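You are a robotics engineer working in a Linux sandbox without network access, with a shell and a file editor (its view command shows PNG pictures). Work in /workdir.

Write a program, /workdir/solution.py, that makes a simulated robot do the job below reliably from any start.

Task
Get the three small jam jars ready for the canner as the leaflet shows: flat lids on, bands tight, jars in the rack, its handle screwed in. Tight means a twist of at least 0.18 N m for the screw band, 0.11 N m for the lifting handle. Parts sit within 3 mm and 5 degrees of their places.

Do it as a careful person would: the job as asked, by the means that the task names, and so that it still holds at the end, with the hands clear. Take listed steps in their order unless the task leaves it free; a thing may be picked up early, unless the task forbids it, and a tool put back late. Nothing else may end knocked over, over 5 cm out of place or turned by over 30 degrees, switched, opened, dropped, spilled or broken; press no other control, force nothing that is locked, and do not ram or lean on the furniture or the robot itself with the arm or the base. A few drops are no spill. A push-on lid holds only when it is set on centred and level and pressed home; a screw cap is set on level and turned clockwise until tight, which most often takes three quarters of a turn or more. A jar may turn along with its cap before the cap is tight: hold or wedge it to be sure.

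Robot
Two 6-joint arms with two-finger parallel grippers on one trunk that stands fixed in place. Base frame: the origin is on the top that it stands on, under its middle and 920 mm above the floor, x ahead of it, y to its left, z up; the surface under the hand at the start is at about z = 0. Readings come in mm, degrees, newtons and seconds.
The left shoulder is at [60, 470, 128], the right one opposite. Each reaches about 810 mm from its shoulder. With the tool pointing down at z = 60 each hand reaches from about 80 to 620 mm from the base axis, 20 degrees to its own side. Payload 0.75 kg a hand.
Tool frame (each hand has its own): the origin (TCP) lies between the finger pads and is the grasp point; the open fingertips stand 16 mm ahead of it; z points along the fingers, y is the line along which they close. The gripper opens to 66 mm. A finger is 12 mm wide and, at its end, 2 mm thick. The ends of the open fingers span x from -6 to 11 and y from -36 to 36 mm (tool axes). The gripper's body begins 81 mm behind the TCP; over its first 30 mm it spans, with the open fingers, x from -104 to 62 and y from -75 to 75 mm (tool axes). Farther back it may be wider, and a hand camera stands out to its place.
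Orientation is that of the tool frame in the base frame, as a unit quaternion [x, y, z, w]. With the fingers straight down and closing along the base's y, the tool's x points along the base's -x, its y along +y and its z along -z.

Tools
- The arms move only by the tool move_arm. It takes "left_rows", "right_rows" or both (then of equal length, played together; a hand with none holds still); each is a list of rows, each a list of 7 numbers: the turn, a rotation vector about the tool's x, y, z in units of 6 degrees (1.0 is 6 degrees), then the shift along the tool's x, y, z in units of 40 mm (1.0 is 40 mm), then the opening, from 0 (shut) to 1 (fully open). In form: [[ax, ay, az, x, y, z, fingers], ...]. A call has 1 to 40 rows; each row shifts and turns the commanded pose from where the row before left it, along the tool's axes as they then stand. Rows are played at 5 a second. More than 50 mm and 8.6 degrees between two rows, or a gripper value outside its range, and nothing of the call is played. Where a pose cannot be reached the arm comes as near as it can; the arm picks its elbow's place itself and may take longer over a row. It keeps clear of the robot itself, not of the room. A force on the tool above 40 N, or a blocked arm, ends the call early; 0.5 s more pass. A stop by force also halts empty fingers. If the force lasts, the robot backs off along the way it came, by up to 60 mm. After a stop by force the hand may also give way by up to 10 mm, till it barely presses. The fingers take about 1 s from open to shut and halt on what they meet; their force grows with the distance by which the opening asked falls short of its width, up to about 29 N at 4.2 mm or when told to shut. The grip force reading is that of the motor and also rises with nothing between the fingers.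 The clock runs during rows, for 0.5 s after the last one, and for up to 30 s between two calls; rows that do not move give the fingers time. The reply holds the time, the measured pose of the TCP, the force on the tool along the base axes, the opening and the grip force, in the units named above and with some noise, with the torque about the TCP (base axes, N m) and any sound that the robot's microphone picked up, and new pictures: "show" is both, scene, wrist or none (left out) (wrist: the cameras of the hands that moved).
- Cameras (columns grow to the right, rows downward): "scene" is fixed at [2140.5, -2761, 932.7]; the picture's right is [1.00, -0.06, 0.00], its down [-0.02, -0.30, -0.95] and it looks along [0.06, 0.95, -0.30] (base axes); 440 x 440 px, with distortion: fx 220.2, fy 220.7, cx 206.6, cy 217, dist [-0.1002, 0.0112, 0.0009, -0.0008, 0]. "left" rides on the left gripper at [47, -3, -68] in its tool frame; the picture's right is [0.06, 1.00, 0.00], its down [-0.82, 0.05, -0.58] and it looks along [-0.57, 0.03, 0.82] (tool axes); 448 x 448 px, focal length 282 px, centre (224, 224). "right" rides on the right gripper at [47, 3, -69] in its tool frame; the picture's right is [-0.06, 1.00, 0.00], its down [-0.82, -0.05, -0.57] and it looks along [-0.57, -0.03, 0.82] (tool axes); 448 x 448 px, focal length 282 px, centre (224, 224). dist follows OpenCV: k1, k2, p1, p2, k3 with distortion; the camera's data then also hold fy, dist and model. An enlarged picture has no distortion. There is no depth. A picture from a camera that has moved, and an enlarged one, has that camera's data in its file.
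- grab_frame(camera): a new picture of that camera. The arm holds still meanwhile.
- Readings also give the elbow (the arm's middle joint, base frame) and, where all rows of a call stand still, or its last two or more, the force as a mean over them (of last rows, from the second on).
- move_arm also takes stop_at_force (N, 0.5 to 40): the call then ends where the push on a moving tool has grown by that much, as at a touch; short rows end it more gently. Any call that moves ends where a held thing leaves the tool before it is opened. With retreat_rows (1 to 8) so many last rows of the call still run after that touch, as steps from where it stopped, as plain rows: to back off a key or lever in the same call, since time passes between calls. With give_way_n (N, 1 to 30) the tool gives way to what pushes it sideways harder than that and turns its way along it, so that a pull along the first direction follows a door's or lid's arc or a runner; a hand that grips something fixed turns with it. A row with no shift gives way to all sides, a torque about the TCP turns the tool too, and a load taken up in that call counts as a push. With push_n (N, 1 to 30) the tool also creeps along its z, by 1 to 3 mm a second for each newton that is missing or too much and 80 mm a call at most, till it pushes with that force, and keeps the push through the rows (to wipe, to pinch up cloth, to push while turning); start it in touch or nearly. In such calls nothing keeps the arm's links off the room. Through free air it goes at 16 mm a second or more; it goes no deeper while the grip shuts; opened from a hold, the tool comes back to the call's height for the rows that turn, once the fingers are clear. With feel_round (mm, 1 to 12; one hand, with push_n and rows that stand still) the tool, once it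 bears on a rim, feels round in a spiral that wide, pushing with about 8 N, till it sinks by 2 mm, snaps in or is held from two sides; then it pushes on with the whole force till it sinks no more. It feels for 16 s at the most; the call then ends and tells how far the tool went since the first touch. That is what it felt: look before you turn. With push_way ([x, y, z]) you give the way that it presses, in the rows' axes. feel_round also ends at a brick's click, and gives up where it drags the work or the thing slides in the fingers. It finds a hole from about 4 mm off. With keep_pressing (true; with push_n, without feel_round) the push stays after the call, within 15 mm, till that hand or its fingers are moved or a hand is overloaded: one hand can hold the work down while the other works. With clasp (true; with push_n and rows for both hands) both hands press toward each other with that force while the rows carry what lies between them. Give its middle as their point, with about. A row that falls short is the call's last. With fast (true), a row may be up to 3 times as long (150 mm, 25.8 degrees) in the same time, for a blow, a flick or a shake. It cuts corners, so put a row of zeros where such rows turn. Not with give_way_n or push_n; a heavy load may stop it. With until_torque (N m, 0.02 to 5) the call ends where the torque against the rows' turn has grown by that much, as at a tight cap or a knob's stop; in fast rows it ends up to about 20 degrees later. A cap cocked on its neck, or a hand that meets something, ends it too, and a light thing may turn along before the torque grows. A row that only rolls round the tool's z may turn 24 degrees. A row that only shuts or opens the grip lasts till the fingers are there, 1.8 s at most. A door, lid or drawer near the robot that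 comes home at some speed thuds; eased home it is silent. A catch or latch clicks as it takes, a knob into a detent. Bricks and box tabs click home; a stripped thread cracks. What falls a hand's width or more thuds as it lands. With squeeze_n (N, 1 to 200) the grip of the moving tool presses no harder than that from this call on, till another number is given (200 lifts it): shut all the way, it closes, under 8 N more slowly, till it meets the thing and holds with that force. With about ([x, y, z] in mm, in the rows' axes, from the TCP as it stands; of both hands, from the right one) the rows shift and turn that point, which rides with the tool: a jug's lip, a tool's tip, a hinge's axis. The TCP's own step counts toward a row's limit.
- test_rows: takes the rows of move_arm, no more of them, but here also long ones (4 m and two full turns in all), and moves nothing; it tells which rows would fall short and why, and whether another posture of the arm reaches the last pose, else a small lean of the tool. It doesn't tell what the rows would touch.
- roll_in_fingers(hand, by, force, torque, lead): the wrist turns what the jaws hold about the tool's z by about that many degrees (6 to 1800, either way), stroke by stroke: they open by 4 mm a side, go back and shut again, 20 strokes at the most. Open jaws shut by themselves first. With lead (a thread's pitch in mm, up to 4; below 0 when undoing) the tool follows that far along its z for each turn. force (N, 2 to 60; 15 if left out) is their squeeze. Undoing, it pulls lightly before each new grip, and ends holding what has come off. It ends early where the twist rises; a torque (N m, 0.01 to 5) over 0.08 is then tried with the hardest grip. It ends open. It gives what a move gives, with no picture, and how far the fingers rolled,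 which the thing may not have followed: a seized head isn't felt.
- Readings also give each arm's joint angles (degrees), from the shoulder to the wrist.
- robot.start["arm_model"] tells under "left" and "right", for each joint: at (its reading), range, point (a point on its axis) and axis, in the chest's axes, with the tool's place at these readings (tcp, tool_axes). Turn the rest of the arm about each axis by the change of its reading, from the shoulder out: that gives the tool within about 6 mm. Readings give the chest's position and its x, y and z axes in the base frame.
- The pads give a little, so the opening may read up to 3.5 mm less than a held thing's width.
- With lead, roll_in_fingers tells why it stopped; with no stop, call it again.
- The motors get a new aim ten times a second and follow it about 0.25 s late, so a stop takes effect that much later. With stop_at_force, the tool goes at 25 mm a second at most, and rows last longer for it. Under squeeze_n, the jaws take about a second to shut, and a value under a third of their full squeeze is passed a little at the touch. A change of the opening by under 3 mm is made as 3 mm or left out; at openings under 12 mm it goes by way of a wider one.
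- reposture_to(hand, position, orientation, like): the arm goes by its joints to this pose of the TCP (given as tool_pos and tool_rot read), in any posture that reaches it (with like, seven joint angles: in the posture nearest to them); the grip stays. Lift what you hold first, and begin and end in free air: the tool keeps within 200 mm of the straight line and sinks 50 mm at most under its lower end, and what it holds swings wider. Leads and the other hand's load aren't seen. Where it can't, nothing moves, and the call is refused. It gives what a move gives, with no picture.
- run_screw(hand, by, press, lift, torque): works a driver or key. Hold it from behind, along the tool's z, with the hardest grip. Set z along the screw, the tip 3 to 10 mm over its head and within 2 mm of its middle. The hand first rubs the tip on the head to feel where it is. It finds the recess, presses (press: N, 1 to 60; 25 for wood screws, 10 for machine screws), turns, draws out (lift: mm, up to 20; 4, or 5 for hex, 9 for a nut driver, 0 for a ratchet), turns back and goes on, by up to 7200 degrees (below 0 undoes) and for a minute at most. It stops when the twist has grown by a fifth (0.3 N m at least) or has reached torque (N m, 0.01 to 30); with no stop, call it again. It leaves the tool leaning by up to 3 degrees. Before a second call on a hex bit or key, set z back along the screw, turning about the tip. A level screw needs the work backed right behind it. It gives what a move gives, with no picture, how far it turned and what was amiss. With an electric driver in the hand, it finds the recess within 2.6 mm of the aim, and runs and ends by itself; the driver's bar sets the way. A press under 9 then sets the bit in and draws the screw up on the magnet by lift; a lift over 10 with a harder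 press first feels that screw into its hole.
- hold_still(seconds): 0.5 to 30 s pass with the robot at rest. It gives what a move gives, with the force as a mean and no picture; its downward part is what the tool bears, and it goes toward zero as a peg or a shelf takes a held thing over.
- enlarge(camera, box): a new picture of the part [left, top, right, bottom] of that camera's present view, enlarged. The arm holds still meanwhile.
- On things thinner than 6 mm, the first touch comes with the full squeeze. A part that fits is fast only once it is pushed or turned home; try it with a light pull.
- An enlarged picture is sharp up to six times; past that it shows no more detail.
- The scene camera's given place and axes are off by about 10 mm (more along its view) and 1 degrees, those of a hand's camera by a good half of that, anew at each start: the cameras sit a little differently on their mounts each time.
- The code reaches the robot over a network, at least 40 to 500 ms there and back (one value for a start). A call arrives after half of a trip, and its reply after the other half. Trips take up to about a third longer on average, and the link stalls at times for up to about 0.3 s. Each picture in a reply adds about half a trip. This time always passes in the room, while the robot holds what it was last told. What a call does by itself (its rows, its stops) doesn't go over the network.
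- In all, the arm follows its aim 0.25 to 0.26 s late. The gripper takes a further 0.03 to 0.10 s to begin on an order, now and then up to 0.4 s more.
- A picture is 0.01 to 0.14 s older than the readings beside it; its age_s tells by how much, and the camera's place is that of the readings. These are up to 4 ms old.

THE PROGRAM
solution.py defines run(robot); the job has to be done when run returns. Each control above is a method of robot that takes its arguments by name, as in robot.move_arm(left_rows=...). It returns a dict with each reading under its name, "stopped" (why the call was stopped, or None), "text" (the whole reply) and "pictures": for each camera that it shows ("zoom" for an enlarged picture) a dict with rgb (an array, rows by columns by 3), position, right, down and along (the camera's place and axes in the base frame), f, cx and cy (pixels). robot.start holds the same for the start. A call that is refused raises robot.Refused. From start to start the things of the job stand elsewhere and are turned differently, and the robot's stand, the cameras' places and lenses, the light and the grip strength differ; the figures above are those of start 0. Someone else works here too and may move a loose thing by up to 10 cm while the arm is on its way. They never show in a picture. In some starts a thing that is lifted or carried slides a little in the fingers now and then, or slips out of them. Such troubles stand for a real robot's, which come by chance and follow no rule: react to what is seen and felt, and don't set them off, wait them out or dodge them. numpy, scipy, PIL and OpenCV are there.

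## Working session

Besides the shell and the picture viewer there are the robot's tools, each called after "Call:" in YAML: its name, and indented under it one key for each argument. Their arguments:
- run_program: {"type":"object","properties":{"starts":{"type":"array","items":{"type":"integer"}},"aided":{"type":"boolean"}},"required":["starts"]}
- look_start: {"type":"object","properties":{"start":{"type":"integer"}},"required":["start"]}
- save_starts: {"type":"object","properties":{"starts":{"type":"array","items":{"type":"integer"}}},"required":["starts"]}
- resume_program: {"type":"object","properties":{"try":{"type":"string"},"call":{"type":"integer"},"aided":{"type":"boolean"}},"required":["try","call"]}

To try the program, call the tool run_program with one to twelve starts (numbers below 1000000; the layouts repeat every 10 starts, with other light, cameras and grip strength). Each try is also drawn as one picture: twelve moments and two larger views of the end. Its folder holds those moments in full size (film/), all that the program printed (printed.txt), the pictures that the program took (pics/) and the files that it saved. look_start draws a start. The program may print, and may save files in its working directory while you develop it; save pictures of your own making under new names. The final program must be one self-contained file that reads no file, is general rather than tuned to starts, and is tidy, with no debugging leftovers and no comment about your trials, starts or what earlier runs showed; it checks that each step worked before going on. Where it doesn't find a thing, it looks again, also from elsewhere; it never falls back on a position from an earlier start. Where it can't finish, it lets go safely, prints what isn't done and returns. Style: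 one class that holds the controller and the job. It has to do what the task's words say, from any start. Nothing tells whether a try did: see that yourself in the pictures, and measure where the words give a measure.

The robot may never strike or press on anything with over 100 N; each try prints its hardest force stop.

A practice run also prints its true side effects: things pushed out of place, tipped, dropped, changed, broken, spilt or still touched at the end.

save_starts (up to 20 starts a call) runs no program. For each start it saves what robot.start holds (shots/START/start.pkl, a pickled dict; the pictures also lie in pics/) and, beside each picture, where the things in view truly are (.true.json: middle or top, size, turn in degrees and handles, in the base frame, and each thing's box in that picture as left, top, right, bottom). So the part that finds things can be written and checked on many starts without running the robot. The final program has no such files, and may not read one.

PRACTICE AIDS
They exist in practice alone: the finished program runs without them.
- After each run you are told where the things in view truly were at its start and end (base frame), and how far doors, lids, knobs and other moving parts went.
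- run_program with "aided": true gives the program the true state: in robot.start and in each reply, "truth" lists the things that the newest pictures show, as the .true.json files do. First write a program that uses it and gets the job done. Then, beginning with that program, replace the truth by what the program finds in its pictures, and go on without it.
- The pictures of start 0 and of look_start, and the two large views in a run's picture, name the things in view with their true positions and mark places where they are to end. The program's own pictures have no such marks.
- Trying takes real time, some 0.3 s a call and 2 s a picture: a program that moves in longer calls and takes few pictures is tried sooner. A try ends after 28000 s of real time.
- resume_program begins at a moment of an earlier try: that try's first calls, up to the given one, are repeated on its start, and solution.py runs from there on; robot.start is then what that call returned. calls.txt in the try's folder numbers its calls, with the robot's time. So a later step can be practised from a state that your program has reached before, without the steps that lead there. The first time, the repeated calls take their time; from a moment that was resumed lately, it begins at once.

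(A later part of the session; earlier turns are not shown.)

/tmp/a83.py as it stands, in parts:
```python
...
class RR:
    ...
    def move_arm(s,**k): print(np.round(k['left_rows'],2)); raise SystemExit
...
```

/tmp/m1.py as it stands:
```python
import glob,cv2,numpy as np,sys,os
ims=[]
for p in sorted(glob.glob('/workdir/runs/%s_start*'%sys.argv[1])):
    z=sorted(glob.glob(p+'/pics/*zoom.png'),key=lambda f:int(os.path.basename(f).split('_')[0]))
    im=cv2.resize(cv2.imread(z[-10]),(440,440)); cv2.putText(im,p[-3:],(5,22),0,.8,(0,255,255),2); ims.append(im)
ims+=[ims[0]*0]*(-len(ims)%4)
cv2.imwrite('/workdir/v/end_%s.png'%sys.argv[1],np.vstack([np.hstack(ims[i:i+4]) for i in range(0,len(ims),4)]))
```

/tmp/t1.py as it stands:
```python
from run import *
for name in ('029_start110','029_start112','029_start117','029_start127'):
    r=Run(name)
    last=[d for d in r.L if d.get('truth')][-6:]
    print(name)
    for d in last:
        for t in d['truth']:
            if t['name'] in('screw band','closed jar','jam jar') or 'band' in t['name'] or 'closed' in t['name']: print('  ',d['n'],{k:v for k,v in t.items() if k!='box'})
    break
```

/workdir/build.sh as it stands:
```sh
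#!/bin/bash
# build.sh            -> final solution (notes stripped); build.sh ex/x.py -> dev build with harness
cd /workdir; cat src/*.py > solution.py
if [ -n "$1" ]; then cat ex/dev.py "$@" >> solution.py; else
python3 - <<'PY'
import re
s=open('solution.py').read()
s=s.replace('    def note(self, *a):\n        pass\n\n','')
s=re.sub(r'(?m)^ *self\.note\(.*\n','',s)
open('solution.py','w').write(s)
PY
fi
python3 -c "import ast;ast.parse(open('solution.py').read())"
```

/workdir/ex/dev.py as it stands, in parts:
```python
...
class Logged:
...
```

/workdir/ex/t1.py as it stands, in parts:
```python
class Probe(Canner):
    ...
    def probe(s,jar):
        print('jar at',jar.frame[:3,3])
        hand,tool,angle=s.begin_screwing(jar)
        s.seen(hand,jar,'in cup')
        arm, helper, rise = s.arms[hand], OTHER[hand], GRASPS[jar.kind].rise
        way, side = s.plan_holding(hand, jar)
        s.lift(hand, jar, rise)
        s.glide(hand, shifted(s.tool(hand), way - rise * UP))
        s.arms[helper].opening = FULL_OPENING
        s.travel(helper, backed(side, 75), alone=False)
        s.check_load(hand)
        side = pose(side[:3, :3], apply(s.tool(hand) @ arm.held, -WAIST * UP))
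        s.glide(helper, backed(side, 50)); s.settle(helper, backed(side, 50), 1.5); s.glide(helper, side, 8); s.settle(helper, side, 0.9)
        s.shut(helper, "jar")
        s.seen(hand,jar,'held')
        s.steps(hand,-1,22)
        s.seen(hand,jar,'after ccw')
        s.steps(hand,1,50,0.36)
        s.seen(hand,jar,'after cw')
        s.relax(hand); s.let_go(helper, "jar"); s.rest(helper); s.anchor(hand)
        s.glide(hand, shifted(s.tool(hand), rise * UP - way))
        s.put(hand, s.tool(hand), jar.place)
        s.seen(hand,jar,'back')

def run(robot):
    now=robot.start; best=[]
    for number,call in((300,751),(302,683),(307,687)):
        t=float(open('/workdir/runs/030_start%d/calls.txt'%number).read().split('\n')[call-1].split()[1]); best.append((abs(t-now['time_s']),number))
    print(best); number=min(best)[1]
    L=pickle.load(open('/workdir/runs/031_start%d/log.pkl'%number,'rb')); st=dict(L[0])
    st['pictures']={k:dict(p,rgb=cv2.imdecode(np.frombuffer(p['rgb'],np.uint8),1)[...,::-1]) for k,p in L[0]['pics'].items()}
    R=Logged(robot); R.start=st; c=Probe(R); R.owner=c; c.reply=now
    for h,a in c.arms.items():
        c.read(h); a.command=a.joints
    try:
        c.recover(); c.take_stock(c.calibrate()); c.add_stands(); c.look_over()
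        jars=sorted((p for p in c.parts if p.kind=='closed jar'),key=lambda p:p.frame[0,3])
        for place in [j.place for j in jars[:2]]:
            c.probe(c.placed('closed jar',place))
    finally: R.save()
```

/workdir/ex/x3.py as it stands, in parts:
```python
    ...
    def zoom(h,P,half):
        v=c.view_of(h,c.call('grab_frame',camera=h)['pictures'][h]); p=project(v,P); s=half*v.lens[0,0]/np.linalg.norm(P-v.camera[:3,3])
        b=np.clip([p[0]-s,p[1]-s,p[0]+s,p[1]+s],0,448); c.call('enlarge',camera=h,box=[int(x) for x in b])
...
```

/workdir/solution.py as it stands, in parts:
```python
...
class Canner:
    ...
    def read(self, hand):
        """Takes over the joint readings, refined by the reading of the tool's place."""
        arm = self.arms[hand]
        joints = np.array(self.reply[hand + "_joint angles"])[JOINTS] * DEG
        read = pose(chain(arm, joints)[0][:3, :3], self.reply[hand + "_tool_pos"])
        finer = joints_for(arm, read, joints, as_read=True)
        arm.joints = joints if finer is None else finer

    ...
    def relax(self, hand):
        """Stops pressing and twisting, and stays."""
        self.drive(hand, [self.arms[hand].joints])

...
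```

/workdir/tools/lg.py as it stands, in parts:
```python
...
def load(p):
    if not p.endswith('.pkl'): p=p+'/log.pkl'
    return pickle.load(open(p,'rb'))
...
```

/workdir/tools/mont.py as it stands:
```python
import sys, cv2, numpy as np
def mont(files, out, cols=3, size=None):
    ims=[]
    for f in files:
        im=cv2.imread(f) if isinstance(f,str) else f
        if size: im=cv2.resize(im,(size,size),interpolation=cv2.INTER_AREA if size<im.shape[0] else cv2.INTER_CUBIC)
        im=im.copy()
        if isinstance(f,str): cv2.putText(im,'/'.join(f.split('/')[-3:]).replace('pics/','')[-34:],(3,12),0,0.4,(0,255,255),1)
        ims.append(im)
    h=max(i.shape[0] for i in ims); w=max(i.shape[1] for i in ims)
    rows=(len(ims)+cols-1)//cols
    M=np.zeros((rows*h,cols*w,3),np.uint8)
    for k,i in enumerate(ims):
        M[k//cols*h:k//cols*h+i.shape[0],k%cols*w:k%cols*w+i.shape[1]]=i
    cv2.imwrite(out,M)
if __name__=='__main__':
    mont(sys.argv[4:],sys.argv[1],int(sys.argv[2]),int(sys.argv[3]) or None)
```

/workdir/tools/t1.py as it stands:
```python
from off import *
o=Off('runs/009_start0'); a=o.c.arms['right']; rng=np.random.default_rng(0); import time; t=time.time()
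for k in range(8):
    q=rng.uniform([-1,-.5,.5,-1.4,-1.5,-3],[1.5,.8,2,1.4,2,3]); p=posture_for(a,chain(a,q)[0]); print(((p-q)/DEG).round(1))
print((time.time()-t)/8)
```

Call:
run_program:
  starts: [410,417,400,401,402,403,404,405,406,407,408,409]

```text
start 410: the program ran to its end; ended at 2288 s after 910 calls; force stops 0; side effects: none; picture: runs/038_start410/film.png
truly, at the start (base frame, mm): canning rack middle [157.0, -18.0, 17.0], turned 93.0 degrees; small jam jar middle [327.0, -220.0, 38.0], turned -46.0 degrees; flat lid middle [256.0, 160.0, 26.0], turned 96.0 degrees; small jam jar middle [20.0, -191.0, 38.0], turned 45.0 degrees; small jam jar middle [158.0, -287.0, 48.0], turned 97.0 degrees; screw band middle [197.0, 326.0, 13.0], turned 17.0 degrees; band board middle [166.0, 200.0, 12.0], turned 96.0 degrees; jam board middle [187.0, -243.0, 20.0], turned 97.0 degrees
truly, at the end (base frame, mm): canning rack middle [157.0, -18.0, 17.0], turned 93.0 degrees; small jam jar middle [108.0, -22.0, 46.0], turned 78.0 degrees; flat lid middle [178.0, 24.0, 84.0], turned -116.0 degrees; small jam jar middle [178.0, 24.0, 46.0], turned -165.0 degrees; flat lid middle [182.0, -58.0, 84.0], turned -92.0 degrees; small jam jar middle [182.0, -58.0, 46.0], turned -28.0 degrees; flat lid middle [109.0, -21.0, 84.0], turned -102.0 degrees; screw band middle [182.0, -58.0, 81.0], turned 98.0 degrees; screw band middle [178.0, 24.0, 81.0], turned -99.0 degrees; screw band middle [108.0, -22.0, 81.0], turned 142.0 degrees; lifting handle middle [157.0, -18.0, 89.0], turned 83.0 degrees; jam board middle [187.0, -243.0, 20.0], turned 97.0 degrees; band board middle [166.0, 200.0, 12.0], turned 96.0 degrees
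Twist reached on the closed jar: 0.43 N m
Twist reached on the closed jar: 0.42 N m
Twist reached on the closed jar: 0.42 N m
Twist reached on the handle: 0.29 N m
The jars are ready for the canner.

start 417: the program ran to its end; ended at 2007 s after 974 calls; force stops 0; side effects: none; picture: runs/038_start417/film.png
truly, at the start (base frame, mm): canning rack middle [150.0, -32.0, 17.0], turned 90.0 degrees; flat lid middle [260.0, 198.0, 26.0], turned 108.0 degrees; small jam jar middle [272.0, -366.0, 43.0], turned -97.0 degrees; flat lid middle [179.0, 171.0, 26.0], turned 108.0 degrees; screw band middle [262.0, 282.0, 18.0], turned 121.0 degrees; jam board middle [189.0, -237.0, 20.0], turned 89.0 degrees; band board middle [164.0, 219.0, 12.0], turned 108.0 degrees
truly, at the end (base frame, mm): canning rack middle [150.0, -32.0, 17.0], turned 90.0 degrees; small jam jar middle [172.0, 10.0, 46.0], turned -110.0 degrees; flat lid middle [173.0, 10.0, 84.0], turned -143.0 degrees; small jam jar middle [175.0, -73.0, 46.0], turned 92.0 degrees; flat lid middle [103.0, -32.0, 84.0], turned 98.0 degrees; small jam jar middle [102.0, -32.0, 46.0], turned 46.0 degrees; flat lid middle [174.0, -73.0, 84.0], turned -45.0 degrees; screw band middle [102.0, -32.0, 81.0], turned 5.0 degrees; screw band middle [172.0, 10.0, 81.0], turned 10.0 degrees; screw band middle [175.0, -73.0, 81.0], turned 155.0 degrees; lifting handle middle [150.0, -32.0, 89.0], turned 99.0 degrees; jam board middle [189.0, -237.0, 20.0], turned 89.0 degrees; band board middle [164.0, 219.0, 12.0], turned 108.0 degrees
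Twist reached on the closed jar: 0.44 N m
Twist reached on the closed jar: 0.42 N m
Twist reached on the closed jar: 0.05 N m
Twist reached on the closed jar: 0.44 N m
Twist reached on the handle: 0.30 N m
The jars are ready for the canner.

start 400: the program ran to its end; ended at 2115 s after 970 calls; force stops 0; side effects: none; picture: runs/038_start400/film.png
truly, at the start (base frame, mm): canning rack middle [157.0, -18.0, 17.0], turned 93.0 degrees; flat lid middle [256.0, 160.0, 26.0], turned 96.0 degrees; flat lid middle [171.0, 151.0, 26.0], turned 96.0 degrees; small jam jar middle [158.0, -287.0, 48.0], turned 97.0 degrees; screw band middle [197.0, 326.0, 13.0], turned 17.0 degrees; jam board middle [187.0, -243.0, 20.0], turned 97.0 degrees; band board middle [166.0, 200.0, 12.0], turned 96.0 degrees
truly, at the end (base frame, mm): canning rack middle [157.0, -18.0, 17.0], turned 93.0 degrees; small jam jar middle [108.0, -22.0, 46.0], turned -82.0 degrees; flat lid middle [178.0, 24.0, 84.0], turned -115.0 degrees; small jam jar middle [178.0, 23.0, 46.0], turned -164.0 degrees; flat lid middle [183.0, -60.0, 84.0], turned -105.0 degrees; small jam jar middle [182.0, -60.0, 46.0], turned -35.0 degrees; flat lid middle [108.0, -21.0, 84.0], turned 100.0 degrees; screw band middle [182.0, -60.0, 81.0], turned 101.0 degrees; screw band middle [178.0, 23.0, 81.0], turned 64.0 degrees; screw band middle [108.0, -22.0, 81.0], turned -13.0 degrees; lifting handle middle [157.0, -18.0, 89.0], turned 108.0 degrees; jam board middle [187.0, -243.0, 20.0], turned 97.0 degrees; band board middle [166.0, 200.0, 12.0], turned 96.0 degrees
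Twist reached on the closed jar: 0.44 N m
Twist reached on the closed jar: 0.43 N m
Twist reached on the closed jar: 0.43 N m
Twist reached on the handle: 0.28 N m
The jars are ready for the canner.

start 401: the program ran to its end; ended at 2208 s after 1037 calls; force stops 0; side effects: none; picture: runs/038_start401/film.png
truly, at the start (base frame, mm): canning rack middle [260.0, -73.0, 17.0], turned -99.0 degrees; flat lid middle [171.0, -235.0, 26.0], turned -90.0 degrees; flat lid middle [256.0, -235.0, 26.0], turned -90.0 degrees; flat lid middle [341.0, -235.0, 26.0], turned -90.0 degrees; screw band middle [263.0, -420.0, 8.0], turned 165.0 degrees; screw band middle [348.0, -311.0, 18.0], turned 59.0 degrees; band board middle [256.0, -285.0, 12.0], turned -90.0 degrees; canning rack leaflet middle [575.0, -245.0, 133.0], turned -86.0 degrees
truly, at the end (base frame, mm): canning rack middle [260.0, -73.0, 17.0], turned -100.0 degrees; small jam jar middle [243.0, -29.0, 46.0], turned -32.0 degrees; flat lid middle [229.0, -111.0, 84.0], turned 68.0 degrees; small jam jar middle [229.0, -111.0, 46.0], turned 177.0 degrees; flat lid middle [242.0, -29.0, 84.0], turned 119.0 degrees; small jam jar middle [307.0, -82.0, 46.0], turned 38.0 degrees; flat lid middle [306.0, -82.0, 84.0], turned 108.0 degrees; screw band middle [307.0, -82.0, 81.0], turned -23.0 degrees; screw band middle [229.0, -111.0, 81.0], turned -108.0 degrees; screw band middle [243.0, -29.0, 81.0], turned 139.0 degrees; lifting handle middle [260.0, -73.0, 89.0], turned -110.0 degrees; band board middle [256.0, -285.0, 12.0], turned -90.0 degrees; canning rack leaflet middle [575.0, -245.0, 133.0], turned -86.0 degrees; jam board middle [236.0, 150.0, 20.0], turned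 -90.0 degrees
Setback: stopped in row 8 (left hand): the held thing left the tool; the commanded pose is now the measured one
Twist reached on the closed jar: 0.42 N m
Twist reached on the closed jar: 0.44 N m
Twist reached on the closed jar: 0.43 N m
Twist reached on the handle: 0.43 N m
The jars are ready for the canner.

start 402: the program ran to its end; ended at 2025 s after 965 calls; force stops 0; side effects: none; picture: runs/038_start402/film.png
truly, at the start (base frame, mm): canning rack middle [144.0, -30.0, 17.0], turned 90.0 degrees; jam board middle [161.0, -232.0, 20.0], turned 91.0 degrees; band board middle [110.0, 191.0, 12.0], turned 80.0 degrees
truly, at the end (base frame, mm): canning rack middle [144.0, -31.0, 17.0], turned 89.0 degrees; small jam jar middle [97.0, -32.0, 46.0], turned -46.0 degrees; small jam jar middle [168.0, -72.0, 46.0], turned -177.0 degrees; flat lid middle [97.0, -32.0, 84.0], turned -82.0 degrees; small jam jar middle [169.0, 9.0, 46.0], turned -66.0 degrees; flat lid middle [169.0, 8.0, 84.0], turned -86.0 degrees; screw band middle [97.0, -32.0, 81.0], turned 169.0 degrees; screw band middle [169.0, 9.0, 81.0], turned -105.0 degrees; screw band middle [168.0, -72.0, 81.0], turned -146.0 degrees; lifting handle middle [144.0, -31.0, 89.0], turned 90.0 degrees; jam board middle [161.0, -232.0, 20.0], turned 91.0 degrees; band board middle [110.0, 191.0, 12.0], turned 80.0 degrees
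Twist reached on the closed jar: 0.42 N m
Twist reached on the closed jar: 0.42 N m
Twist reached on the closed jar: 0.39 N m
Twist reached on the handle: 0.37 N m
The jars are ready for the canner.

start 403: the program ran to its end; ended at 1880 s after 909 calls; force stops 0; side effects: none; picture: runs/038_start403/film.png
truly, at the start (base frame, mm): small jam jar middle [244.0, 280.0, 42.0], turned -140.0 degrees; flat lid middle [282.0, -275.0, 26.0], turned -88.0 degrees; small jam jar middle [271.0, 190.0, 48.0], turned -90.0 degrees; flat lid middle [367.0, -273.0, 26.0], turned -88.0 degrees; screw band middle [418.0, -451.0, 8.0], turned 11.0 degrees; band board middle [284.0, -325.0, 12.0], turned -88.0 degrees; canning rack leaflet middle [578.0, -264.0, 133.0], turned -88.0 degrees; jam board middle [236.0, 150.0, 20.0], turned -90.0 degrees
truly, at the end (base frame, mm): canning rack middle [263.0, -66.0, 17.0], turned -92.0 degrees; small jam jar middle [312.0, -67.0, 46.0], turned -97.0 degrees; flat lid middle [312.0, -66.0, 84.0], turned 100.0 degrees; small jam jar middle [241.0, -22.0, 46.0], turned -127.0 degrees; small jam jar middle [239.0, -106.0, 46.0], turned 122.0 degrees; flat lid middle [239.0, -106.0, 84.0], turned 102.0 degrees; screw band middle [239.0, -106.0, 81.0], turned 9.0 degrees; screw band middle [312.0, -67.0, 81.0], turned -67.0 degrees; screw band middle [241.0, -22.0, 81.0], turned 168.0 degrees; lifting handle middle [263.0, -66.0, 89.0], turned -88.0 degrees; band board middle [284.0, -325.0, 12.0], turned -88.0 degrees; canning rack leaflet middle [578.0, -264.0, 133.0], turned -88.0 degrees
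Twist reached on the closed jar: 0.43 N m
Twist reached on the closed jar: 0.43 N m
Twist reached on the closed jar: 0.42 N m
Twist reached on the handle: 0.38 N m
The jars are ready for the canner.

start 404: the program ran to its end; ended at 1909 s after 901 calls; force stops 0; side effects: none; picture: runs/038_start404/film.png
truly, at the start (base frame, mm): flat lid middle [242.0, -252.0, 26.0], turned -76.0 degrees; flat lid middle [325.0, -232.0, 26.0], turned -76.0 degrees; screw band middle [316.0, -382.0, 18.0], turned 68.0 degrees; band board middle [254.0, -301.0, 12.0], turned -76.0 degrees; canning rack leaflet middle [572.0, -278.0, 133.0], turned -85.0 degrees
truly, at the end (base frame, mm): canning rack middle [271.0, -66.0, 17.0], turned -90.0 degrees; small jam jar middle [248.0, -107.0, 46.0], turned 111.0 degrees; flat lid middle [248.0, -107.0, 84.0], turned 93.0 degrees; small jam jar middle [247.0, -24.0, 46.0], turned 84.0 degrees; flat lid middle [319.0, -65.0, 84.0], turned 88.0 degrees; small jam jar middle [319.0, -66.0, 46.0], turned 37.0 degrees; flat lid middle [248.0, -24.0, 84.0], turned 130.0 degrees; screw band middle [247.0, -24.0, 81.0], turned 138.0 degrees; screw band middle [248.0, -107.0, 81.0], turned 92.0 degrees; lifting handle middle [271.0, -66.0, 89.0], turned -119.0 degrees; band board middle [254.0, -301.0, 12.0], turned -76.0 degrees; canning rack leaflet middle [572.0, -278.0, 133.0], turned -85.0 degrees; jam board middle [208.0, 151.0, 20.0], turned -99.0 degrees
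Twist reached on the closed jar: 0.44 N m
Twist reached on the closed jar: 0.41 N m
Twist reached on the closed jar: 0.42 N m
Twist reached on the handle: 0.31 N m
The jars are ready for the canner.

start 405: the program ran to its end; ended at 1863 s after 904 calls; force stops 0; side effects: none; picture: runs/038_start405/film.png
truly, at the start (base frame, mm): canning rack middle [256.0, -70.0, 17.0], turned -90.0 degrees; flat lid middle [256.0, -235.0, 26.0], turned -90.0 degrees; flat lid middle [341.0, -235.0, 26.0], turned -90.0 degrees; screw band middle [360.0, -416.0, 8.0], turned 7.0 degrees; screw band middle [399.0, -140.0, 8.0], turned 147.0 degrees; band board middle [256.0, -285.0, 12.0], turned -90.0 degrees; canning rack leaflet middle [574.0, -265.0, 133.0], turned -93.0 degrees
truly, at the end (base frame, mm): canning rack middle [255.0, -71.0, 17.0], turned -90.0 degrees; small jam jar middle [303.0, -72.0, 46.0], turned 173.0 degrees; small jam jar middle [232.0, -30.0, 46.0], turned 12.0 degrees; flat lid middle [232.0, -30.0, 84.0], turned 150.0 degrees; small jam jar middle [230.0, -113.0, 46.0], turned 168.0 degrees; flat lid middle [230.0, -113.0, 84.0], turned 112.0 degrees; screw band middle [230.0, -113.0, 81.0], turned 94.0 degrees; screw band middle [232.0, -30.0, 81.0], turned -143.0 degrees; lifting handle middle [255.0, -71.0, 89.0], turned -112.0 degrees; band board middle [256.0, -285.0, 12.0], turned -90.0 degrees; canning rack leaflet middle [574.0, -265.0, 133.0], turned -93.0 degrees; jam board middle [202.0, 150.0, 20.0], turned -93.0 degrees
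Twist reached on the closed jar: 0.42 N m
Twist reached on the closed jar: 0.42 N m
Twist reached on the closed jar: 0.42 N m
Twist reached on the handle: 0.28 N m
The jars are ready for the canner.

start 406: the program ran to its end; ended at 2338 s after 975 calls; force stops 0; side effects: none; picture: runs/038_start406/film.png
truly, at the start (base frame, mm): canning rack middle [151.0, -44.0, 17.0], turned 90.0 degrees; small jam jar middle [205.0, -414.0, 28.0], turned 173.0 degrees; flat lid middle [216.0, 120.0, 26.0], turned 91.0 degrees; small jam jar middle [290.0, -15.0, 38.0], turned -79.0 degrees; screw band middle [255.0, 252.0, 14.0], turned 91.0 degrees; band board middle [130.0, 169.0, 12.0], turned 91.0 degrees; jam board middle [160.0, -247.0, 20.0], turned 90.0 degrees
truly, at the end (base frame, mm): canning rack middle [151.0, -44.0, 17.0], turned 90.0 degrees; small jam jar middle [176.0, -3.0, 46.0], turned -132.0 degrees; flat lid middle [103.0, -44.0, 84.0], turned -100.0 degrees; small jam jar middle [104.0, -43.0, 46.0], turned 53.0 degrees; flat lid middle [175.0, -86.0, 84.0], turned -85.0 degrees; small jam jar middle [175.0, -86.0, 46.0], turned -16.0 degrees; flat lid middle [175.0, -3.0, 84.0], turned -118.0 degrees; screw band middle [104.0, -43.0, 81.0], turned 87.0 degrees; screw band middle [176.0, -3.0, 81.0], turned 121.0 degrees; screw band middle [175.0, -86.0, 81.0], turned 174.0 degrees; lifting handle middle [151.0, -44.0, 89.0], turned 89.0 degrees; jam board middle [160.0, -247.0, 20.0], turned 90.0 degrees; band board middle [130.0, 169.0, 12.0], turned 91.0 degrees
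Twist reached on the closed jar: 0.44 N m
Twist reached on the closed jar: 0.43 N m
Twist reached on the closed jar: 0.43 N m
Twist reached on the handle: 0.28 N m
The jars are ready for the canner.

start 407: the program ran to its end; ended at 1854 s after 924 calls; force stops 0; side effects: none; picture: runs/038_start407/film.png
truly, at the start (base frame, mm): canning rack middle [150.0, -32.0, 17.0], turned 90.0 degrees; small jam jar middle [317.0, -105.0, 38.0], turned 82.0 degrees; flat lid middle [260.0, 198.0, 26.0], turned 108.0 degrees; small jam jar middle [272.0, -366.0, 43.0], turned -97.0 degrees; small jam jar middle [153.0, -276.0, 48.0], turned 89.0 degrees; screw band middle [262.0, 282.0, 18.0], turned 121.0 degrees; jam board middle [189.0, -237.0, 20.0], turned 89.0 degrees; band board middle [164.0, 219.0, 12.0], turned 108.0 degrees
truly, at the end (base frame, mm): canning rack middle [150.0, -32.0, 17.0], turned 90.0 degrees; small jam jar middle [174.0, 11.0, 46.0], turned -77.0 degrees; flat lid middle [175.0, 11.0, 84.0], turned -111.0 degrees; small jam jar middle [175.0, -72.0, 46.0], turned 112.0 degrees; flat lid middle [101.0, -31.0, 84.0], turned 79.0 degrees; small jam jar middle [101.0, -31.0, 46.0], turned 41.0 degrees; flat lid middle [175.0, -72.0, 84.0], turned -67.0 degrees; screw band middle [101.0, -31.0, 81.0], turned -2.0 degrees; screw band middle [174.0, 11.0, 81.0], turned 43.0 degrees; screw band middle [175.0, -72.0, 81.0], turned 162.0 degrees; lifting handle middle [150.0, -32.0, 89.0], turned 98.0 degrees; jam board middle [189.0, -237.0, 20.0], turned 89.0 degrees; band board middle [164.0, 219.0, 12.0], turned 108.0 degrees
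Twist reached on the closed jar: 0.42 N m
Twist reached on the closed jar: 0.46 N m
Twist reached on the closed jar: 0.47 N m
Twist reached on the handle: 0.28 N m
The jars are ready for the canner.

start 408: the program ran to its end; ended at 1828 s after 898 calls; force stops 0; side effects: none; picture: runs/038_start408/film.png
truly, at the start (base frame, mm): flat lid middle [256.0, -235.0, 26.0], turned -90.0 degrees; flat lid middle [341.0, -235.0, 26.0], turned -90.0 degrees; screw band middle [256.0, -330.0, 18.0], turned -90.0 degrees; screw band middle [382.0, -421.0, 8.0], turned 113.0 degrees; band board middle [256.0, -285.0, 12.0], turned -90.0 degrees; canning rack leaflet middle [555.0, -242.0, 133.0], turned -84.0 degrees
truly, at the end (base frame, mm): canning rack middle [237.0, -78.0, 17.0], turned -88.0 degrees; small jam jar middle [212.0, -35.0, 46.0], turned -132.0 degrees; flat lid middle [284.0, -75.0, 84.0], turned 88.0 degrees; small jam jar middle [214.0, -120.0, 46.0], turned -59.0 degrees; flat lid middle [213.0, -35.0, 84.0], turned 105.0 degrees; small jam jar middle [284.0, -75.0, 46.0], turned 34.0 degrees; flat lid middle [215.0, -120.0, 84.0], turned 112.0 degrees; screw band middle [284.0, -75.0, 81.0], turned -42.0 degrees; screw band middle [212.0, -35.0, 81.0], turned 50.0 degrees; screw band middle [214.0, -120.0, 81.0], turned -160.0 degrees; lifting handle middle [237.0, -78.0, 89.0], turned -132.0 degrees; band board middle [256.0, -285.0, 12.0], turned -90.0 degrees; canning rack leaflet middle [555.0, -242.0, 133.0], turned -84.0 degrees
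Twist reached on the closed jar: 0.44 N m
Twist reached on the closed jar: 0.42 N m
Twist reached on the closed jar: 0.44 N m
Twist reached on the handle: 0.24 N m
The jars are ready for the canner.

start 409: the program ran to its end; ended at 1863 s after 943 calls; force stops 0; side effects: none; picture: runs/038_start409/film.png
truly, at the start (base frame, mm): canning rack middle [280.0, -28.0, 17.0], turned -91.0 degrees; flat lid middle [339.0, -215.0, 26.0], turned -96.0 degrees; screw band middle [265.0, -391.0, 8.0], turned -159.0 degrees; screw band middle [397.0, -316.0, 8.0], turned -19.0 degrees; band board middle [250.0, -257.0, 12.0], turned -96.0 degrees; canning rack leaflet middle [580.0, -227.0, 133.0], turned -92.0 degrees; jam board middle [216.0, 198.0, 20.0], turned -100.0 degrees
truly, at the end (base frame, mm): canning rack middle [276.0, -32.0, 17.0], turned -90.0 degrees; small jam jar middle [252.0, 9.0, 46.0], turned 178.0 degrees; flat lid middle [253.0, -75.0, 84.0], turned 82.0 degrees; small jam jar middle [253.0, -74.0, 46.0], turned -74.0 degrees; flat lid middle [252.0, 9.0, 84.0], turned 110.0 degrees; small jam jar middle [324.0, -32.0, 46.0], turned 63.0 degrees; flat lid middle [324.0, -33.0, 84.0], turned 97.0 degrees; screw band middle [324.0, -32.0, 81.0], turned 61.0 degrees; screw band middle [253.0, -74.0, 81.0], turned -70.0 degrees; screw band middle [252.0, 9.0, 81.0], turned 9.0 degrees; lifting handle middle [276.0, -32.0, 89.0], turned -99.0 degrees; band board middle [250.0, -257.0, 12.0], turned -96.0 degrees; jam board middle [216.0, 198.0, 20.0], turned -100.0 degrees; canning rack leaflet middle [580.0, -227.0, 133.0], turned -92.0 degrees
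Twist reached on the closed jar: 0.44 N m
Twist reached on the closed jar: 0.42 N m
Twist reached on the closed jar: 0.42 N m
Twist reached on the handle: 0.30 N m
The jars are ready for the canner.
```

```bash
cd /workdir
python3 /tmp/m1.py 038; python3 - <<'E'
import glob,sys
sys.path.insert(0,'/workdir/tools')
from mont import mont
f=[]
for s in (404,405):
    z=sorted(glob.glob('/workdir/runs/038_start%d/pics/*zoom.png'%s),key=lambda p:int(p.split('/')[-1].split('_')[0]))[-8:]
    f+=z[0::2]
mont(f,'/workdir/v/s2.png',4,300)
L=[l.split() for l in open('/workdir/runs/038_start408/calls.txt')]
print(' '.join('%s:%s%.1f'%(L[i][0],{'move_arm':'m','reposture_to':'R','enlarge':'Z','grab_frame':'G'}[L[i][3]],float(L[i][1])-float(L[i-1][1])) for i in range(808,862)))
E
```

```text
809:m1.1 810:m1.0 811:m1.0 812:m1.1 813:m1.6 814:m1.0 815:m8.7 816:m8.6 817:m4.9 818:m1.1 819:m0.8 820:m1.0 821:m1.0 822:m1.0 823:m1.0 824:m1.1 825:m1.1 826:m1.0 827:m1.0 828:m1.0 829:m1.1 830:m1.0 831:m1.0 832:m1.0 833:m1.0 834:m1.1 835:m1.0 836:m1.0 837:m1.0 838:m1.1 839:m1.0 840:m1.0 841:m1.0 842:m1.0 843:m1.0 844:m1.0 845:m1.1 846:m1.0 847:m1.0 848:m1.0 849:m1.1 850:m1.6 851:m2.5 852:R1.2 853:m5.3 854:m0.8 855:Z0.1 856:R0.9 857:m5.5 858:m0.8 859:Z0.1 860:R1.3 861:m1.9 862:m0.8
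```

View /workdir/v/end_038.png

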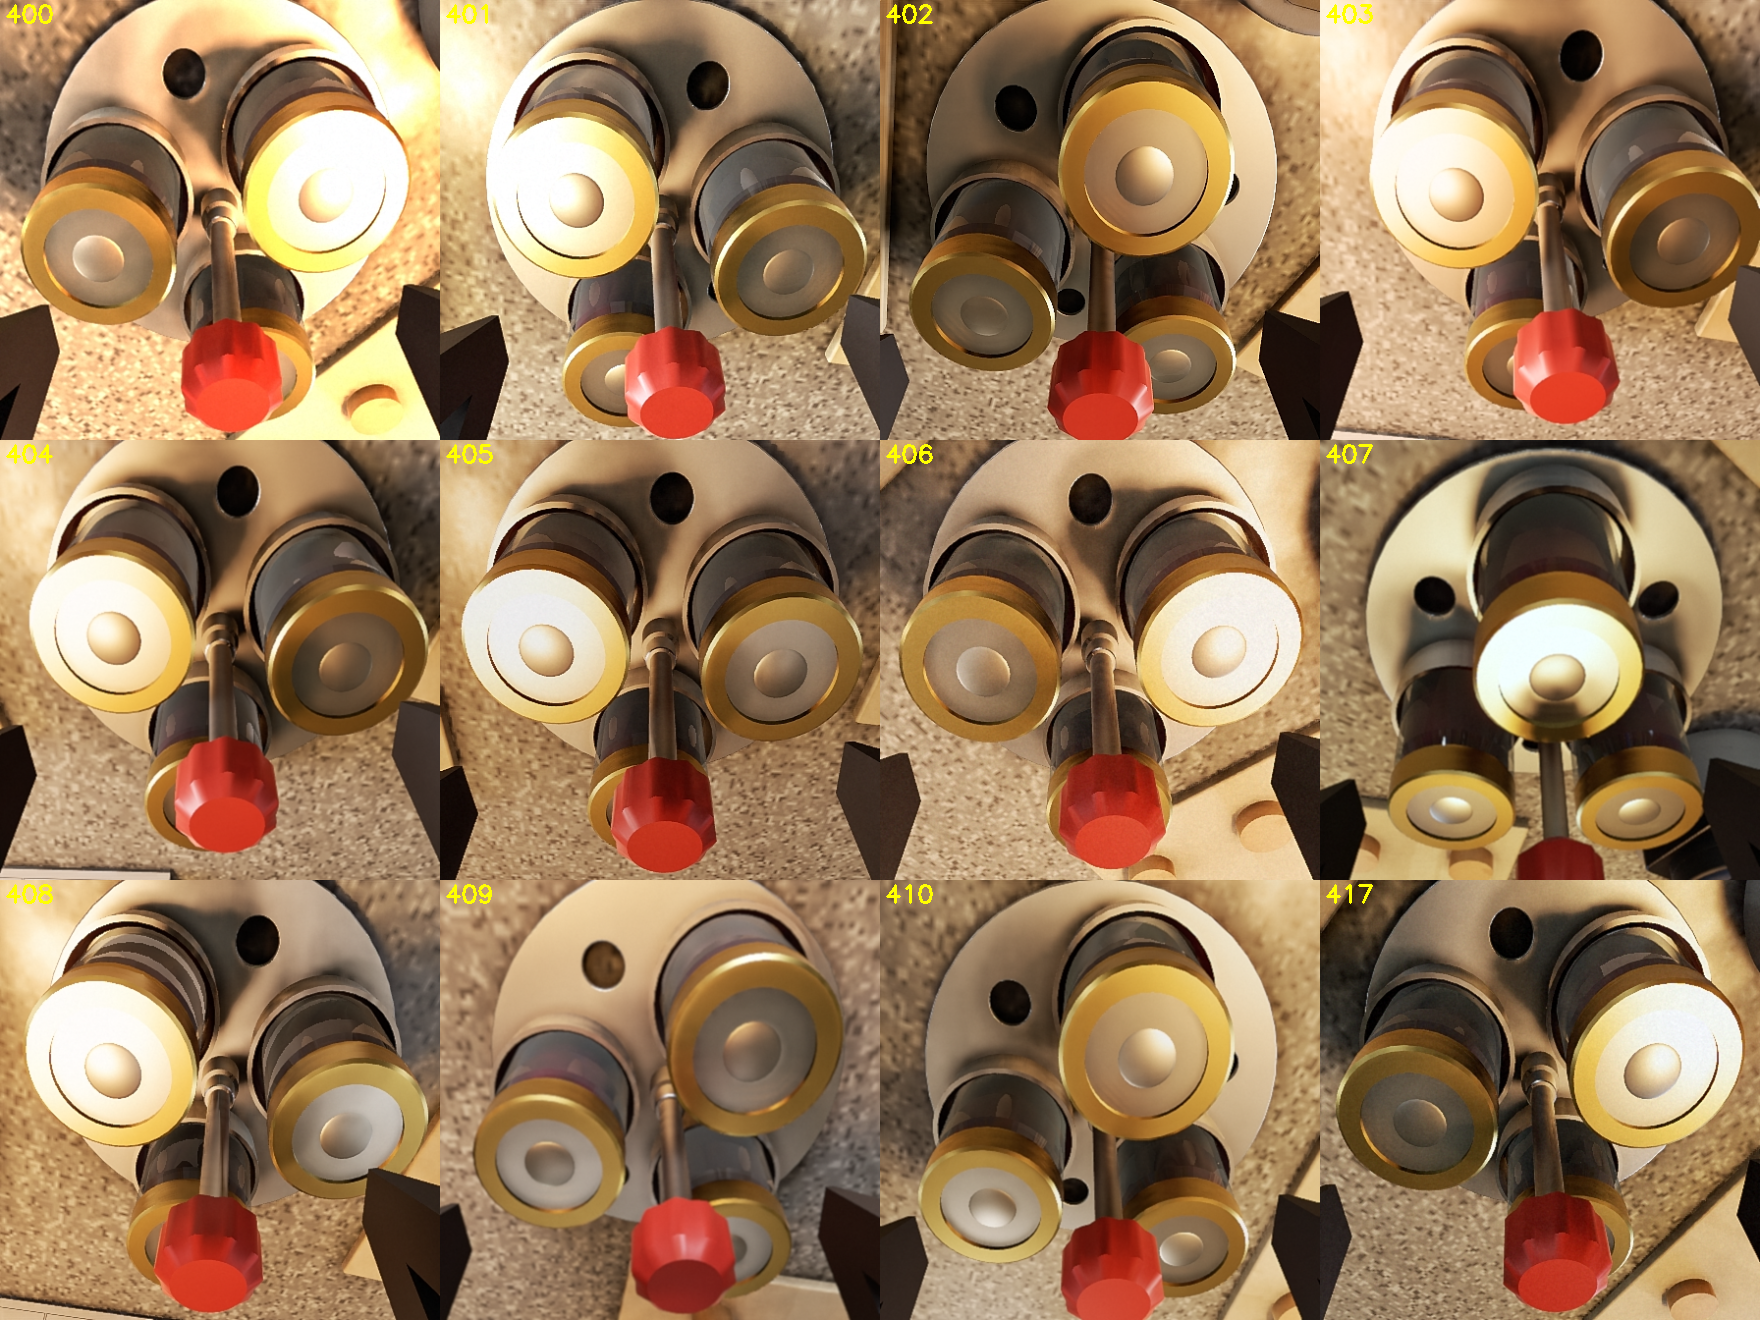

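View /workdir/v/s2.png

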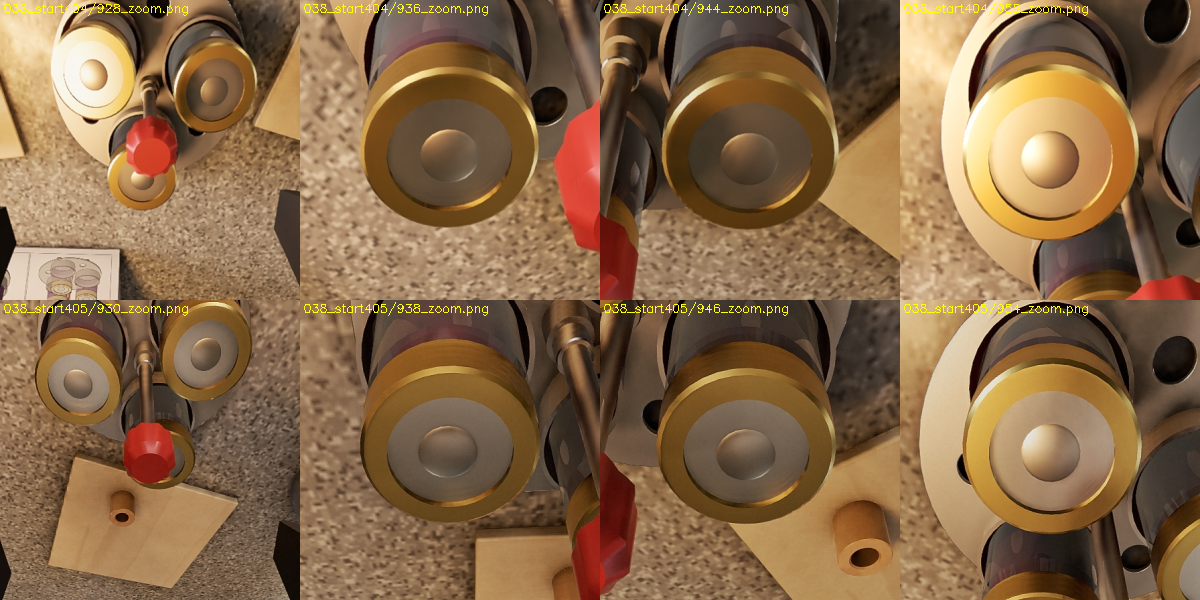

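```bash
cd /workdir && cat > ex/t3.py <<'E'
import numpy as np
def run(robot):
    now=robot.start; h=min(('left','right'),key=lambda h:now[h+'_opening']); q0=now[h+'_joint angles'][6]
    print(h,now[h+'_moment'],now[h+'_ft_force'],now[h+'_opening'],now[h+'_grip_force'])
    def seen(tag):
        out={}
        for c in('left','right'):
            for t in robot.grab_frame(camera=c).get('truth',[]):
                if t['name'] in('lifting handle','canning rack'): out[t['name']]=(*t['centre'],t['yaw'],t['tilt'],t['foot_top_z'])
        print(tag,out)
    def steps(sign,n,stop=9,step=0.4):
        R=[]
        for _ in range(n):
            R.append(robot.move_arm(**{h+'_rows':[[0,0,sign*step/6,0,0,0,0],[0]*7]}))
            if len(R)>1 and np.mean([r[h+'_moment'][2] for r in R[-2:]])>stop: break
        print(' M ',*['%.2f'%r[h+'_moment'][2] for r in R]); print(' q ',*['%.1f'%(r[h+'_joint angles'][6]-q0) for r in R])
        print(' op',*['%.1f'%r[h+'_opening'] for r in R[::3]])
    seen('now'); steps(-1,20,step=0.25); seen('ccw'); steps(-1,30,step=0.7); seen('ccw'); steps(1,32,0.36,step=0.7); seen('cw'); steps(1,30,0.4,step=0.6); seen('cw')
E
cp ex/t3.py solution.py
```

```text
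(no output)
```

Call:
resume_program:
  try: "038_start408"
  call: 849
  aided: true

```text
start 408: the program ran to its end; ended at 1832 s after 99 calls; force stops 0; side effects: wj rack handle is still touched; picture: runs/039_start408/film.png
truly, at the start (base frame, mm): flat lid middle [256.0, -235.0, 26.0], turned -90.0 degrees; flat lid middle [341.0, -235.0, 26.0], turned -90.0 degrees; screw band middle [256.0, -330.0, 18.0], turned -90.0 degrees; screw band middle [382.0, -421.0, 8.0], turned 113.0 degrees; band board middle [256.0, -285.0, 12.0], turned -90.0 degrees; canning rack leaflet middle [555.0, -242.0, 133.0], turned -84.0 degrees
truly, at the end (base frame, mm): canning rack middle [237.0, -78.0, 17.0], turned -88.0 degrees; flat lid middle [284.0, -76.0, 84.0], turned 88.0 degrees; small jam jar middle [214.0, -120.0, 46.0], turned -59.0 degrees; flat lid middle [212.0, -35.0, 84.0], turned 105.0 degrees; small jam jar middle [284.0, -76.0, 46.0], turned 34.0 degrees; screw band middle [284.0, -76.0, 81.0], turned -42.0 degrees; screw band middle [212.0, -36.0, 81.0], turned 51.0 degrees; screw band middle [214.0, -120.0, 81.0], turned -160.0 degrees; lifting handle middle [237.0, -78.0, 89.0], turned -133.0 degrees; band board middle [256.0, -285.0, 12.0], turned -90.0 degrees; jam board middle [241.0, 140.0, 20.0], turned -88.0 degrees; canning rack leaflet middle [555.0, -242.0, 133.0], turned -84.0 degrees
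right [-0.32, 0.21, 0.31] [2.7, 5.5, 6.6] 30.5 32.7
now {'canning rack': (237.0, -78.0, 17.0, -88.0, 0, [0.0, 33.0]), 'lifting handle': (237.0, -78.0, 89.0, -133.0, 0, [24.0, 153.0])}
 M  0.34 0.22 0.10 0.07 0.03 0.00 -0.08 -0.10 -0.21 -0.20 -0.20 -0.21 -0.19 -0.23 -0.27 -0.19 -0.20 -0.16 -0.22 -0.19
 q  0.0 0.0 0.1 0.1 0.0 0.0 0.0 0.0 0.0 0.0 -0.6 -0.7 -0.7 -1.0 -1.1 -1.7 -1.7 -2.1 -2.2 -2.8
 op 30.5 30.5 30.5 30.5 30.5 30.5 30.5
ccw {'canning rack': (237.0, -78.0, 17.0, -88.0, 0, [0.0, 33.0]), 'lifting handle': (237.0, -78.0, 89.0, -130.0, 0, [24.0, 153.0])}
 M  -0.28 -0.25 -0.27 -0.22 -0.18 -0.26 -0.25 -0.17 -0.21 -0.20 -0.20 -0.19 -0.17 -0.22 -0.17 -0.16 -0.16 -0.17 -0.16 -0.15 -0.13 -0.15 -0.14 -0.15 -0.14 -0.14 -0.10 -0.07 -0.11 -0.09
 q  -3.1 -4.2 -4.5 -5.4 -6.1 -6.7 -7.6 -8.4 -8.9 -9.6 -10.3 -11.0 -11.8 -12.3 -13.2 -14.3 -15.0 -15.1 -16.4 -16.7 -17.7 -18.4 -19.1 -19.9 -20.4 -21.2 -22.1 -22.6 -23.1 -24.3
 op 30.5 30.5 30.5 30.5 30.5 30.5 30.5 30.5 30.5 30.5
ccw {'canning rack': (237.0, -78.0, 17.0, -88.0, 0, [0.0, 33.0]), 'lifting handle': (237.0, -78.0, 89.0, -109.0, 0, [24.0, 153.0])}
 M  0.01 0.10 0.07 0.11 0.13 0.10 0.12 0.13 0.15 0.15 0.12 0.17 0.16 0.18 0.17 0.17 0.14 0.21 0.15 0.22 0.25 0.20 0.21 0.21 0.23 0.24 0.23 0.25 0.29 0.25 0.26 0.25
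 q  -24.2 -23.9 -23.1 -22.6 -21.8 -21.3 -20.3 -20.0 -19.3 -18.6 -17.6 -17.0 -16.3 -15.7 -15.1 -14.5 -13.6 -13.1 -12.6 -11.5 -11.1 -10.2 -9.8 -8.7 -8.3 -7.6 -6.7 -6.4 -5.6 -4.4 -4.1 -3.3
 op 30.5 30.5 30.5 30.5 30.5 30.5 30.5 30.5 30.5 30.5 30.5
cw {'canning rack': (237.0, -78.0, 17.0, -88.0, 0, [0.0, 33.0]), 'lifting handle': (237.0, -78.0, 89.0, -130.0, 0, [24.0, 153.0])}
 M  0.26 0.28 0.23 0.28 0.23 0.41 0.43
 q  -2.9 -2.0 -1.7 -0.9 -0.6 -0.3 -0.3
 op 30.5 30.5 30.5
cw {'canning rack': (237.0, -78.0, 17.0, -88.0, 0, [0.0, 33.0]), 'lifting handle': (237.0, -78.0, 89.0, -133.0, 0, [24.0, 153.0])}
```

```bash
cd /workdir && ./build.sh && md5sum solution.py old/final_v2.py
```

```text
d74d1cb963161656ac935d901aa5da6d  solution.py
d74d1cb963161656ac935d901aa5da6d  old/final_v2.py
```

```bash
cd /workdir && python3 - <<'E'
import re
for s in (407,402,400):
    L=[l.split() for l in open('runs/038_start%d/calls.txt'%s)]
    k=''.join({'move_arm':'m','reposture_to':'R','enlarge':'Z','grab_frame':'G'}[l[3]] for l in L)
    # putting a tightened jar back: R m+ R m m G m m G ... R m+ Z R m+ Z
    ms=list(re.finditer(r'm{8,}Rm{1,2}RmmGmmGm+Rm+ZRm+Z',k))
    print(s,[(m.end()-1,L[m.end()-2][1],L[m.end()-2][3]) for m in ms],len(L))
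E
```

```text
407 [(439, '845.4', 'move_arm'), (568, '1111.6', 'move_arm'), (693, '1376.5', 'move_arm')] 924
402 [(458, '968.2', 'move_arm'), (611, '1278.6', 'move_arm'), (764, '1576.5', 'move_arm')] 965
400 [(478, '1009.7', 'move_arm'), (626, '1321.5', 'move_arm'), (759, '1617.0', 'move_arm')] 970
```

Call:
save_starts:
  starts: [407,402,400]

```text
shots/407: start.pkl, pics/000_scene.true.json, pics/000_right.true.json, pics/000_left.true.json
shots/402: start.pkl, pics/000_scene.true.json, pics/000_right.true.json, pics/000_left.true.json
shots/400: start.pkl, pics/000_scene.true.json, pics/000_right.true.json, pics/000_left.true.json
```

```bash
cd /workdir && python3 - <<'E'
s=open('ex/t1.py').read()
a=s.index('    now=robot.start; best=[]'); b=s.index('    R=Logged(robot); R.start=st')
s=s[:a]+'''    now=robot.start
    number=min((abs(t-now['time_s']),n) for n,t in((407,1376.5),(402,1576.5),(400,1617.0)))[1]
    st=pickle.load(open('/workdir/shots/%d/start.pkl'%number,'rb'))
'''+s[b:]
s=s.replace("s.steps(hand,-1,22)","s.steps(hand,-1,32,step=0.25)").replace("s.steps(hand,1,50,0.36)","s.steps(hand,1,40,0.46)")
s=s.replace("s.relax(hand); s.let_go","s.let_go").replace("jars[:2]","jars[:1]")
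s=s.replace("        s.seen(hand,jar,'in cup')\n","")
open('ex/t1.py','w').write(s)
import pickle
st=pickle.load(open('shots/407/start.pkl','rb')); print(list(st), list(st['pictures']['left']))
E
./build.sh ex/t1.py; tail -16 solution.py
```

```text
['stopped', 'text', 'time_s', 'left_tool_pos', 'left_tool_rot', 'left_ft_force', 'left_moment', 'left_opening', 'left_grip_force', 'left_joint angles', 'left_elbow', 'right_tool_pos', 'right_tool_rot', 'right_ft_force', 'right_moment', 'right_opening', 'right_grip_force', 'right_joint angles', 'right_elbow', 'chest position', 'chest axes', 'pictures', 'arm_model'] ['position', 'right', 'down', 'along', 'f', 'cx', 'cy', 'age_s', 'rgb']
        s.put(hand, s.tool(hand), jar.place)
        s.seen(hand,jar,'back')

def run(robot):
    now=robot.start
    number=min((abs(t-now['time_s']),n) for n,t in((407,1376.5),(402,1576.5),(400,1617.0)))[1]
    st=pickle.load(open('/workdir/shots/%d/start.pkl'%number,'rb'))
    R=Logged(robot); R.start=st; c=Probe(R); R.owner=c; c.reply=now
    for h,a in c.arms.items():
        c.read(h); a.command=a.joints
    try:
        c.recover(); c.take_stock(c.calibrate()); c.add_stands(); c.look_over()
        jars=sorted((p for p in c.parts if p.kind=='closed jar'),key=lambda p:p.frame[0,3])
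        for place in [j.place for j in jars[:1]]:
            c.probe(c.placed('closed jar',place))
    finally: R.save()
```

Call:
resume_program:
  try: "038_start407"
  call: 693
  aided: true

```text
start 407: the program ran to its end; ended at 1712 s after 176 calls; force stops 0; side effects: none; picture: runs/041_start407/film.png
truly, at the start (base frame, mm): canning rack middle [150.0, -32.0, 17.0], turned 90.0 degrees; small jam jar middle [317.0, -105.0, 38.0], turned 82.0 degrees; flat lid middle [260.0, 198.0, 26.0], turned 108.0 degrees; small jam jar middle [272.0, -366.0, 43.0], turned -97.0 degrees; small jam jar middle [153.0, -276.0, 48.0], turned 89.0 degrees; screw band middle [262.0, 282.0, 18.0], turned 121.0 degrees; jam board middle [189.0, -237.0, 20.0], turned 89.0 degrees; band board middle [164.0, 219.0, 12.0], turned 108.0 degrees
truly, at the end (base frame, mm): canning rack middle [150.0, -32.0, 17.0], turned 90.0 degrees; small jam jar middle [174.0, 11.0, 46.0], turned -76.0 degrees; flat lid middle [175.0, 11.0, 84.0], turned -111.0 degrees; small jam jar middle [175.0, -72.0, 46.0], turned 112.0 degrees; flat lid middle [102.0, -31.0, 84.0], turned 77.0 degrees; small jam jar middle [102.0, -31.0, 46.0], turned 38.0 degrees; flat lid middle [175.0, -71.0, 84.0], turned -67.0 degrees; screw band middle [102.0, -31.0, 81.0], turned -4.0 degrees; screw band middle [174.0, 11.0, 81.0], turned 42.0 degrees; screw band middle [175.0, -72.0, 81.0], turned 162.0 degrees; lifting handle middle [155.0, -176.0, 75.0], turned 89.0 degrees; jam board middle [189.0, -237.0, 20.0], turned 89.0 degrees; band board middle [164.0, 219.0, 12.0], turned 108.0 degrees; canning rack leaflet middle [-168.0, 150.0, 133.0], turned 88.0 degrees
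jar at [104.85 -31.3   73.62]
held {'flat lid': (219.0, 78.0, 1, [217.0, 222.0]), 'small jam jar': (181.0, 40.0, 1, [142.0, 219.0]), 'screw band': (216.0, -2.0, 1, [208.0, 224.0])}
  M -0.11 -0.12 -0.26 -0.27 -0.28 -0.25 -0.32 -0.26 -0.33 -0.30 -0.35 -0.34 -0.36 -0.33 -0.31 -0.23 -0.24 -0.21 -0.19 -0.09 -0.09 -0.10 -0.05 -0.04 -0.07 -0.05 -0.06 -0.02 -0.04 -0.06 -0.01 -0.06
  q 0.0 0.1 0.1 0.1 0.4 0.4 0.6 1.0 1.2 1.3 1.5 1.7 2.0 2.2 2.6 2.8 3.4 3.7 4.1 4.4 5.0 5.1 5.8 5.8 5.8 6.5 6.5 6.6 7.2 7.2 7.5 7.7
after ccw {'flat lid': (221.0, 79.0, 1, [218.0, 224.0]), 'small jam jar': (183.0, 40.0, 1, [144.0, 221.0]), 'screw band': (218.0, 4.0, 1, [210.0, 226.0])}
  M -0.01 0.08 0.09 0.03 0.06 0.06 0.06 0.08 0.09 0.07 0.20 0.15 0.15 0.27 0.24 0.24 0.35 0.38 0.36 0.46 0.39 0.54
  q 0.1 0.1 0.1 0.5 1.1 1.1 1.7 2.2 2.5 2.5 2.9 3.1 3.8 4.4 4.4 4.6 4.8 5.3 5.6 5.7 5.8 6.2
after cw {'flat lid': (221.0, 78.0, 1, [218.0, 223.0]), 'small jam jar': (182.0, 40.0, 1, [144.0, 221.0]), 'screw band': (218.0, -2.0, 1, [210.0, 226.0])}
back {'flat lid': (84.0, 77.0, 0, [82.0, 86.0]), 'small jam jar': (46.0, 38.0, 0, [8.0, 84.0]), 'screw band': (81.0, -4.0, 0, [74.0, 89.0])}
```

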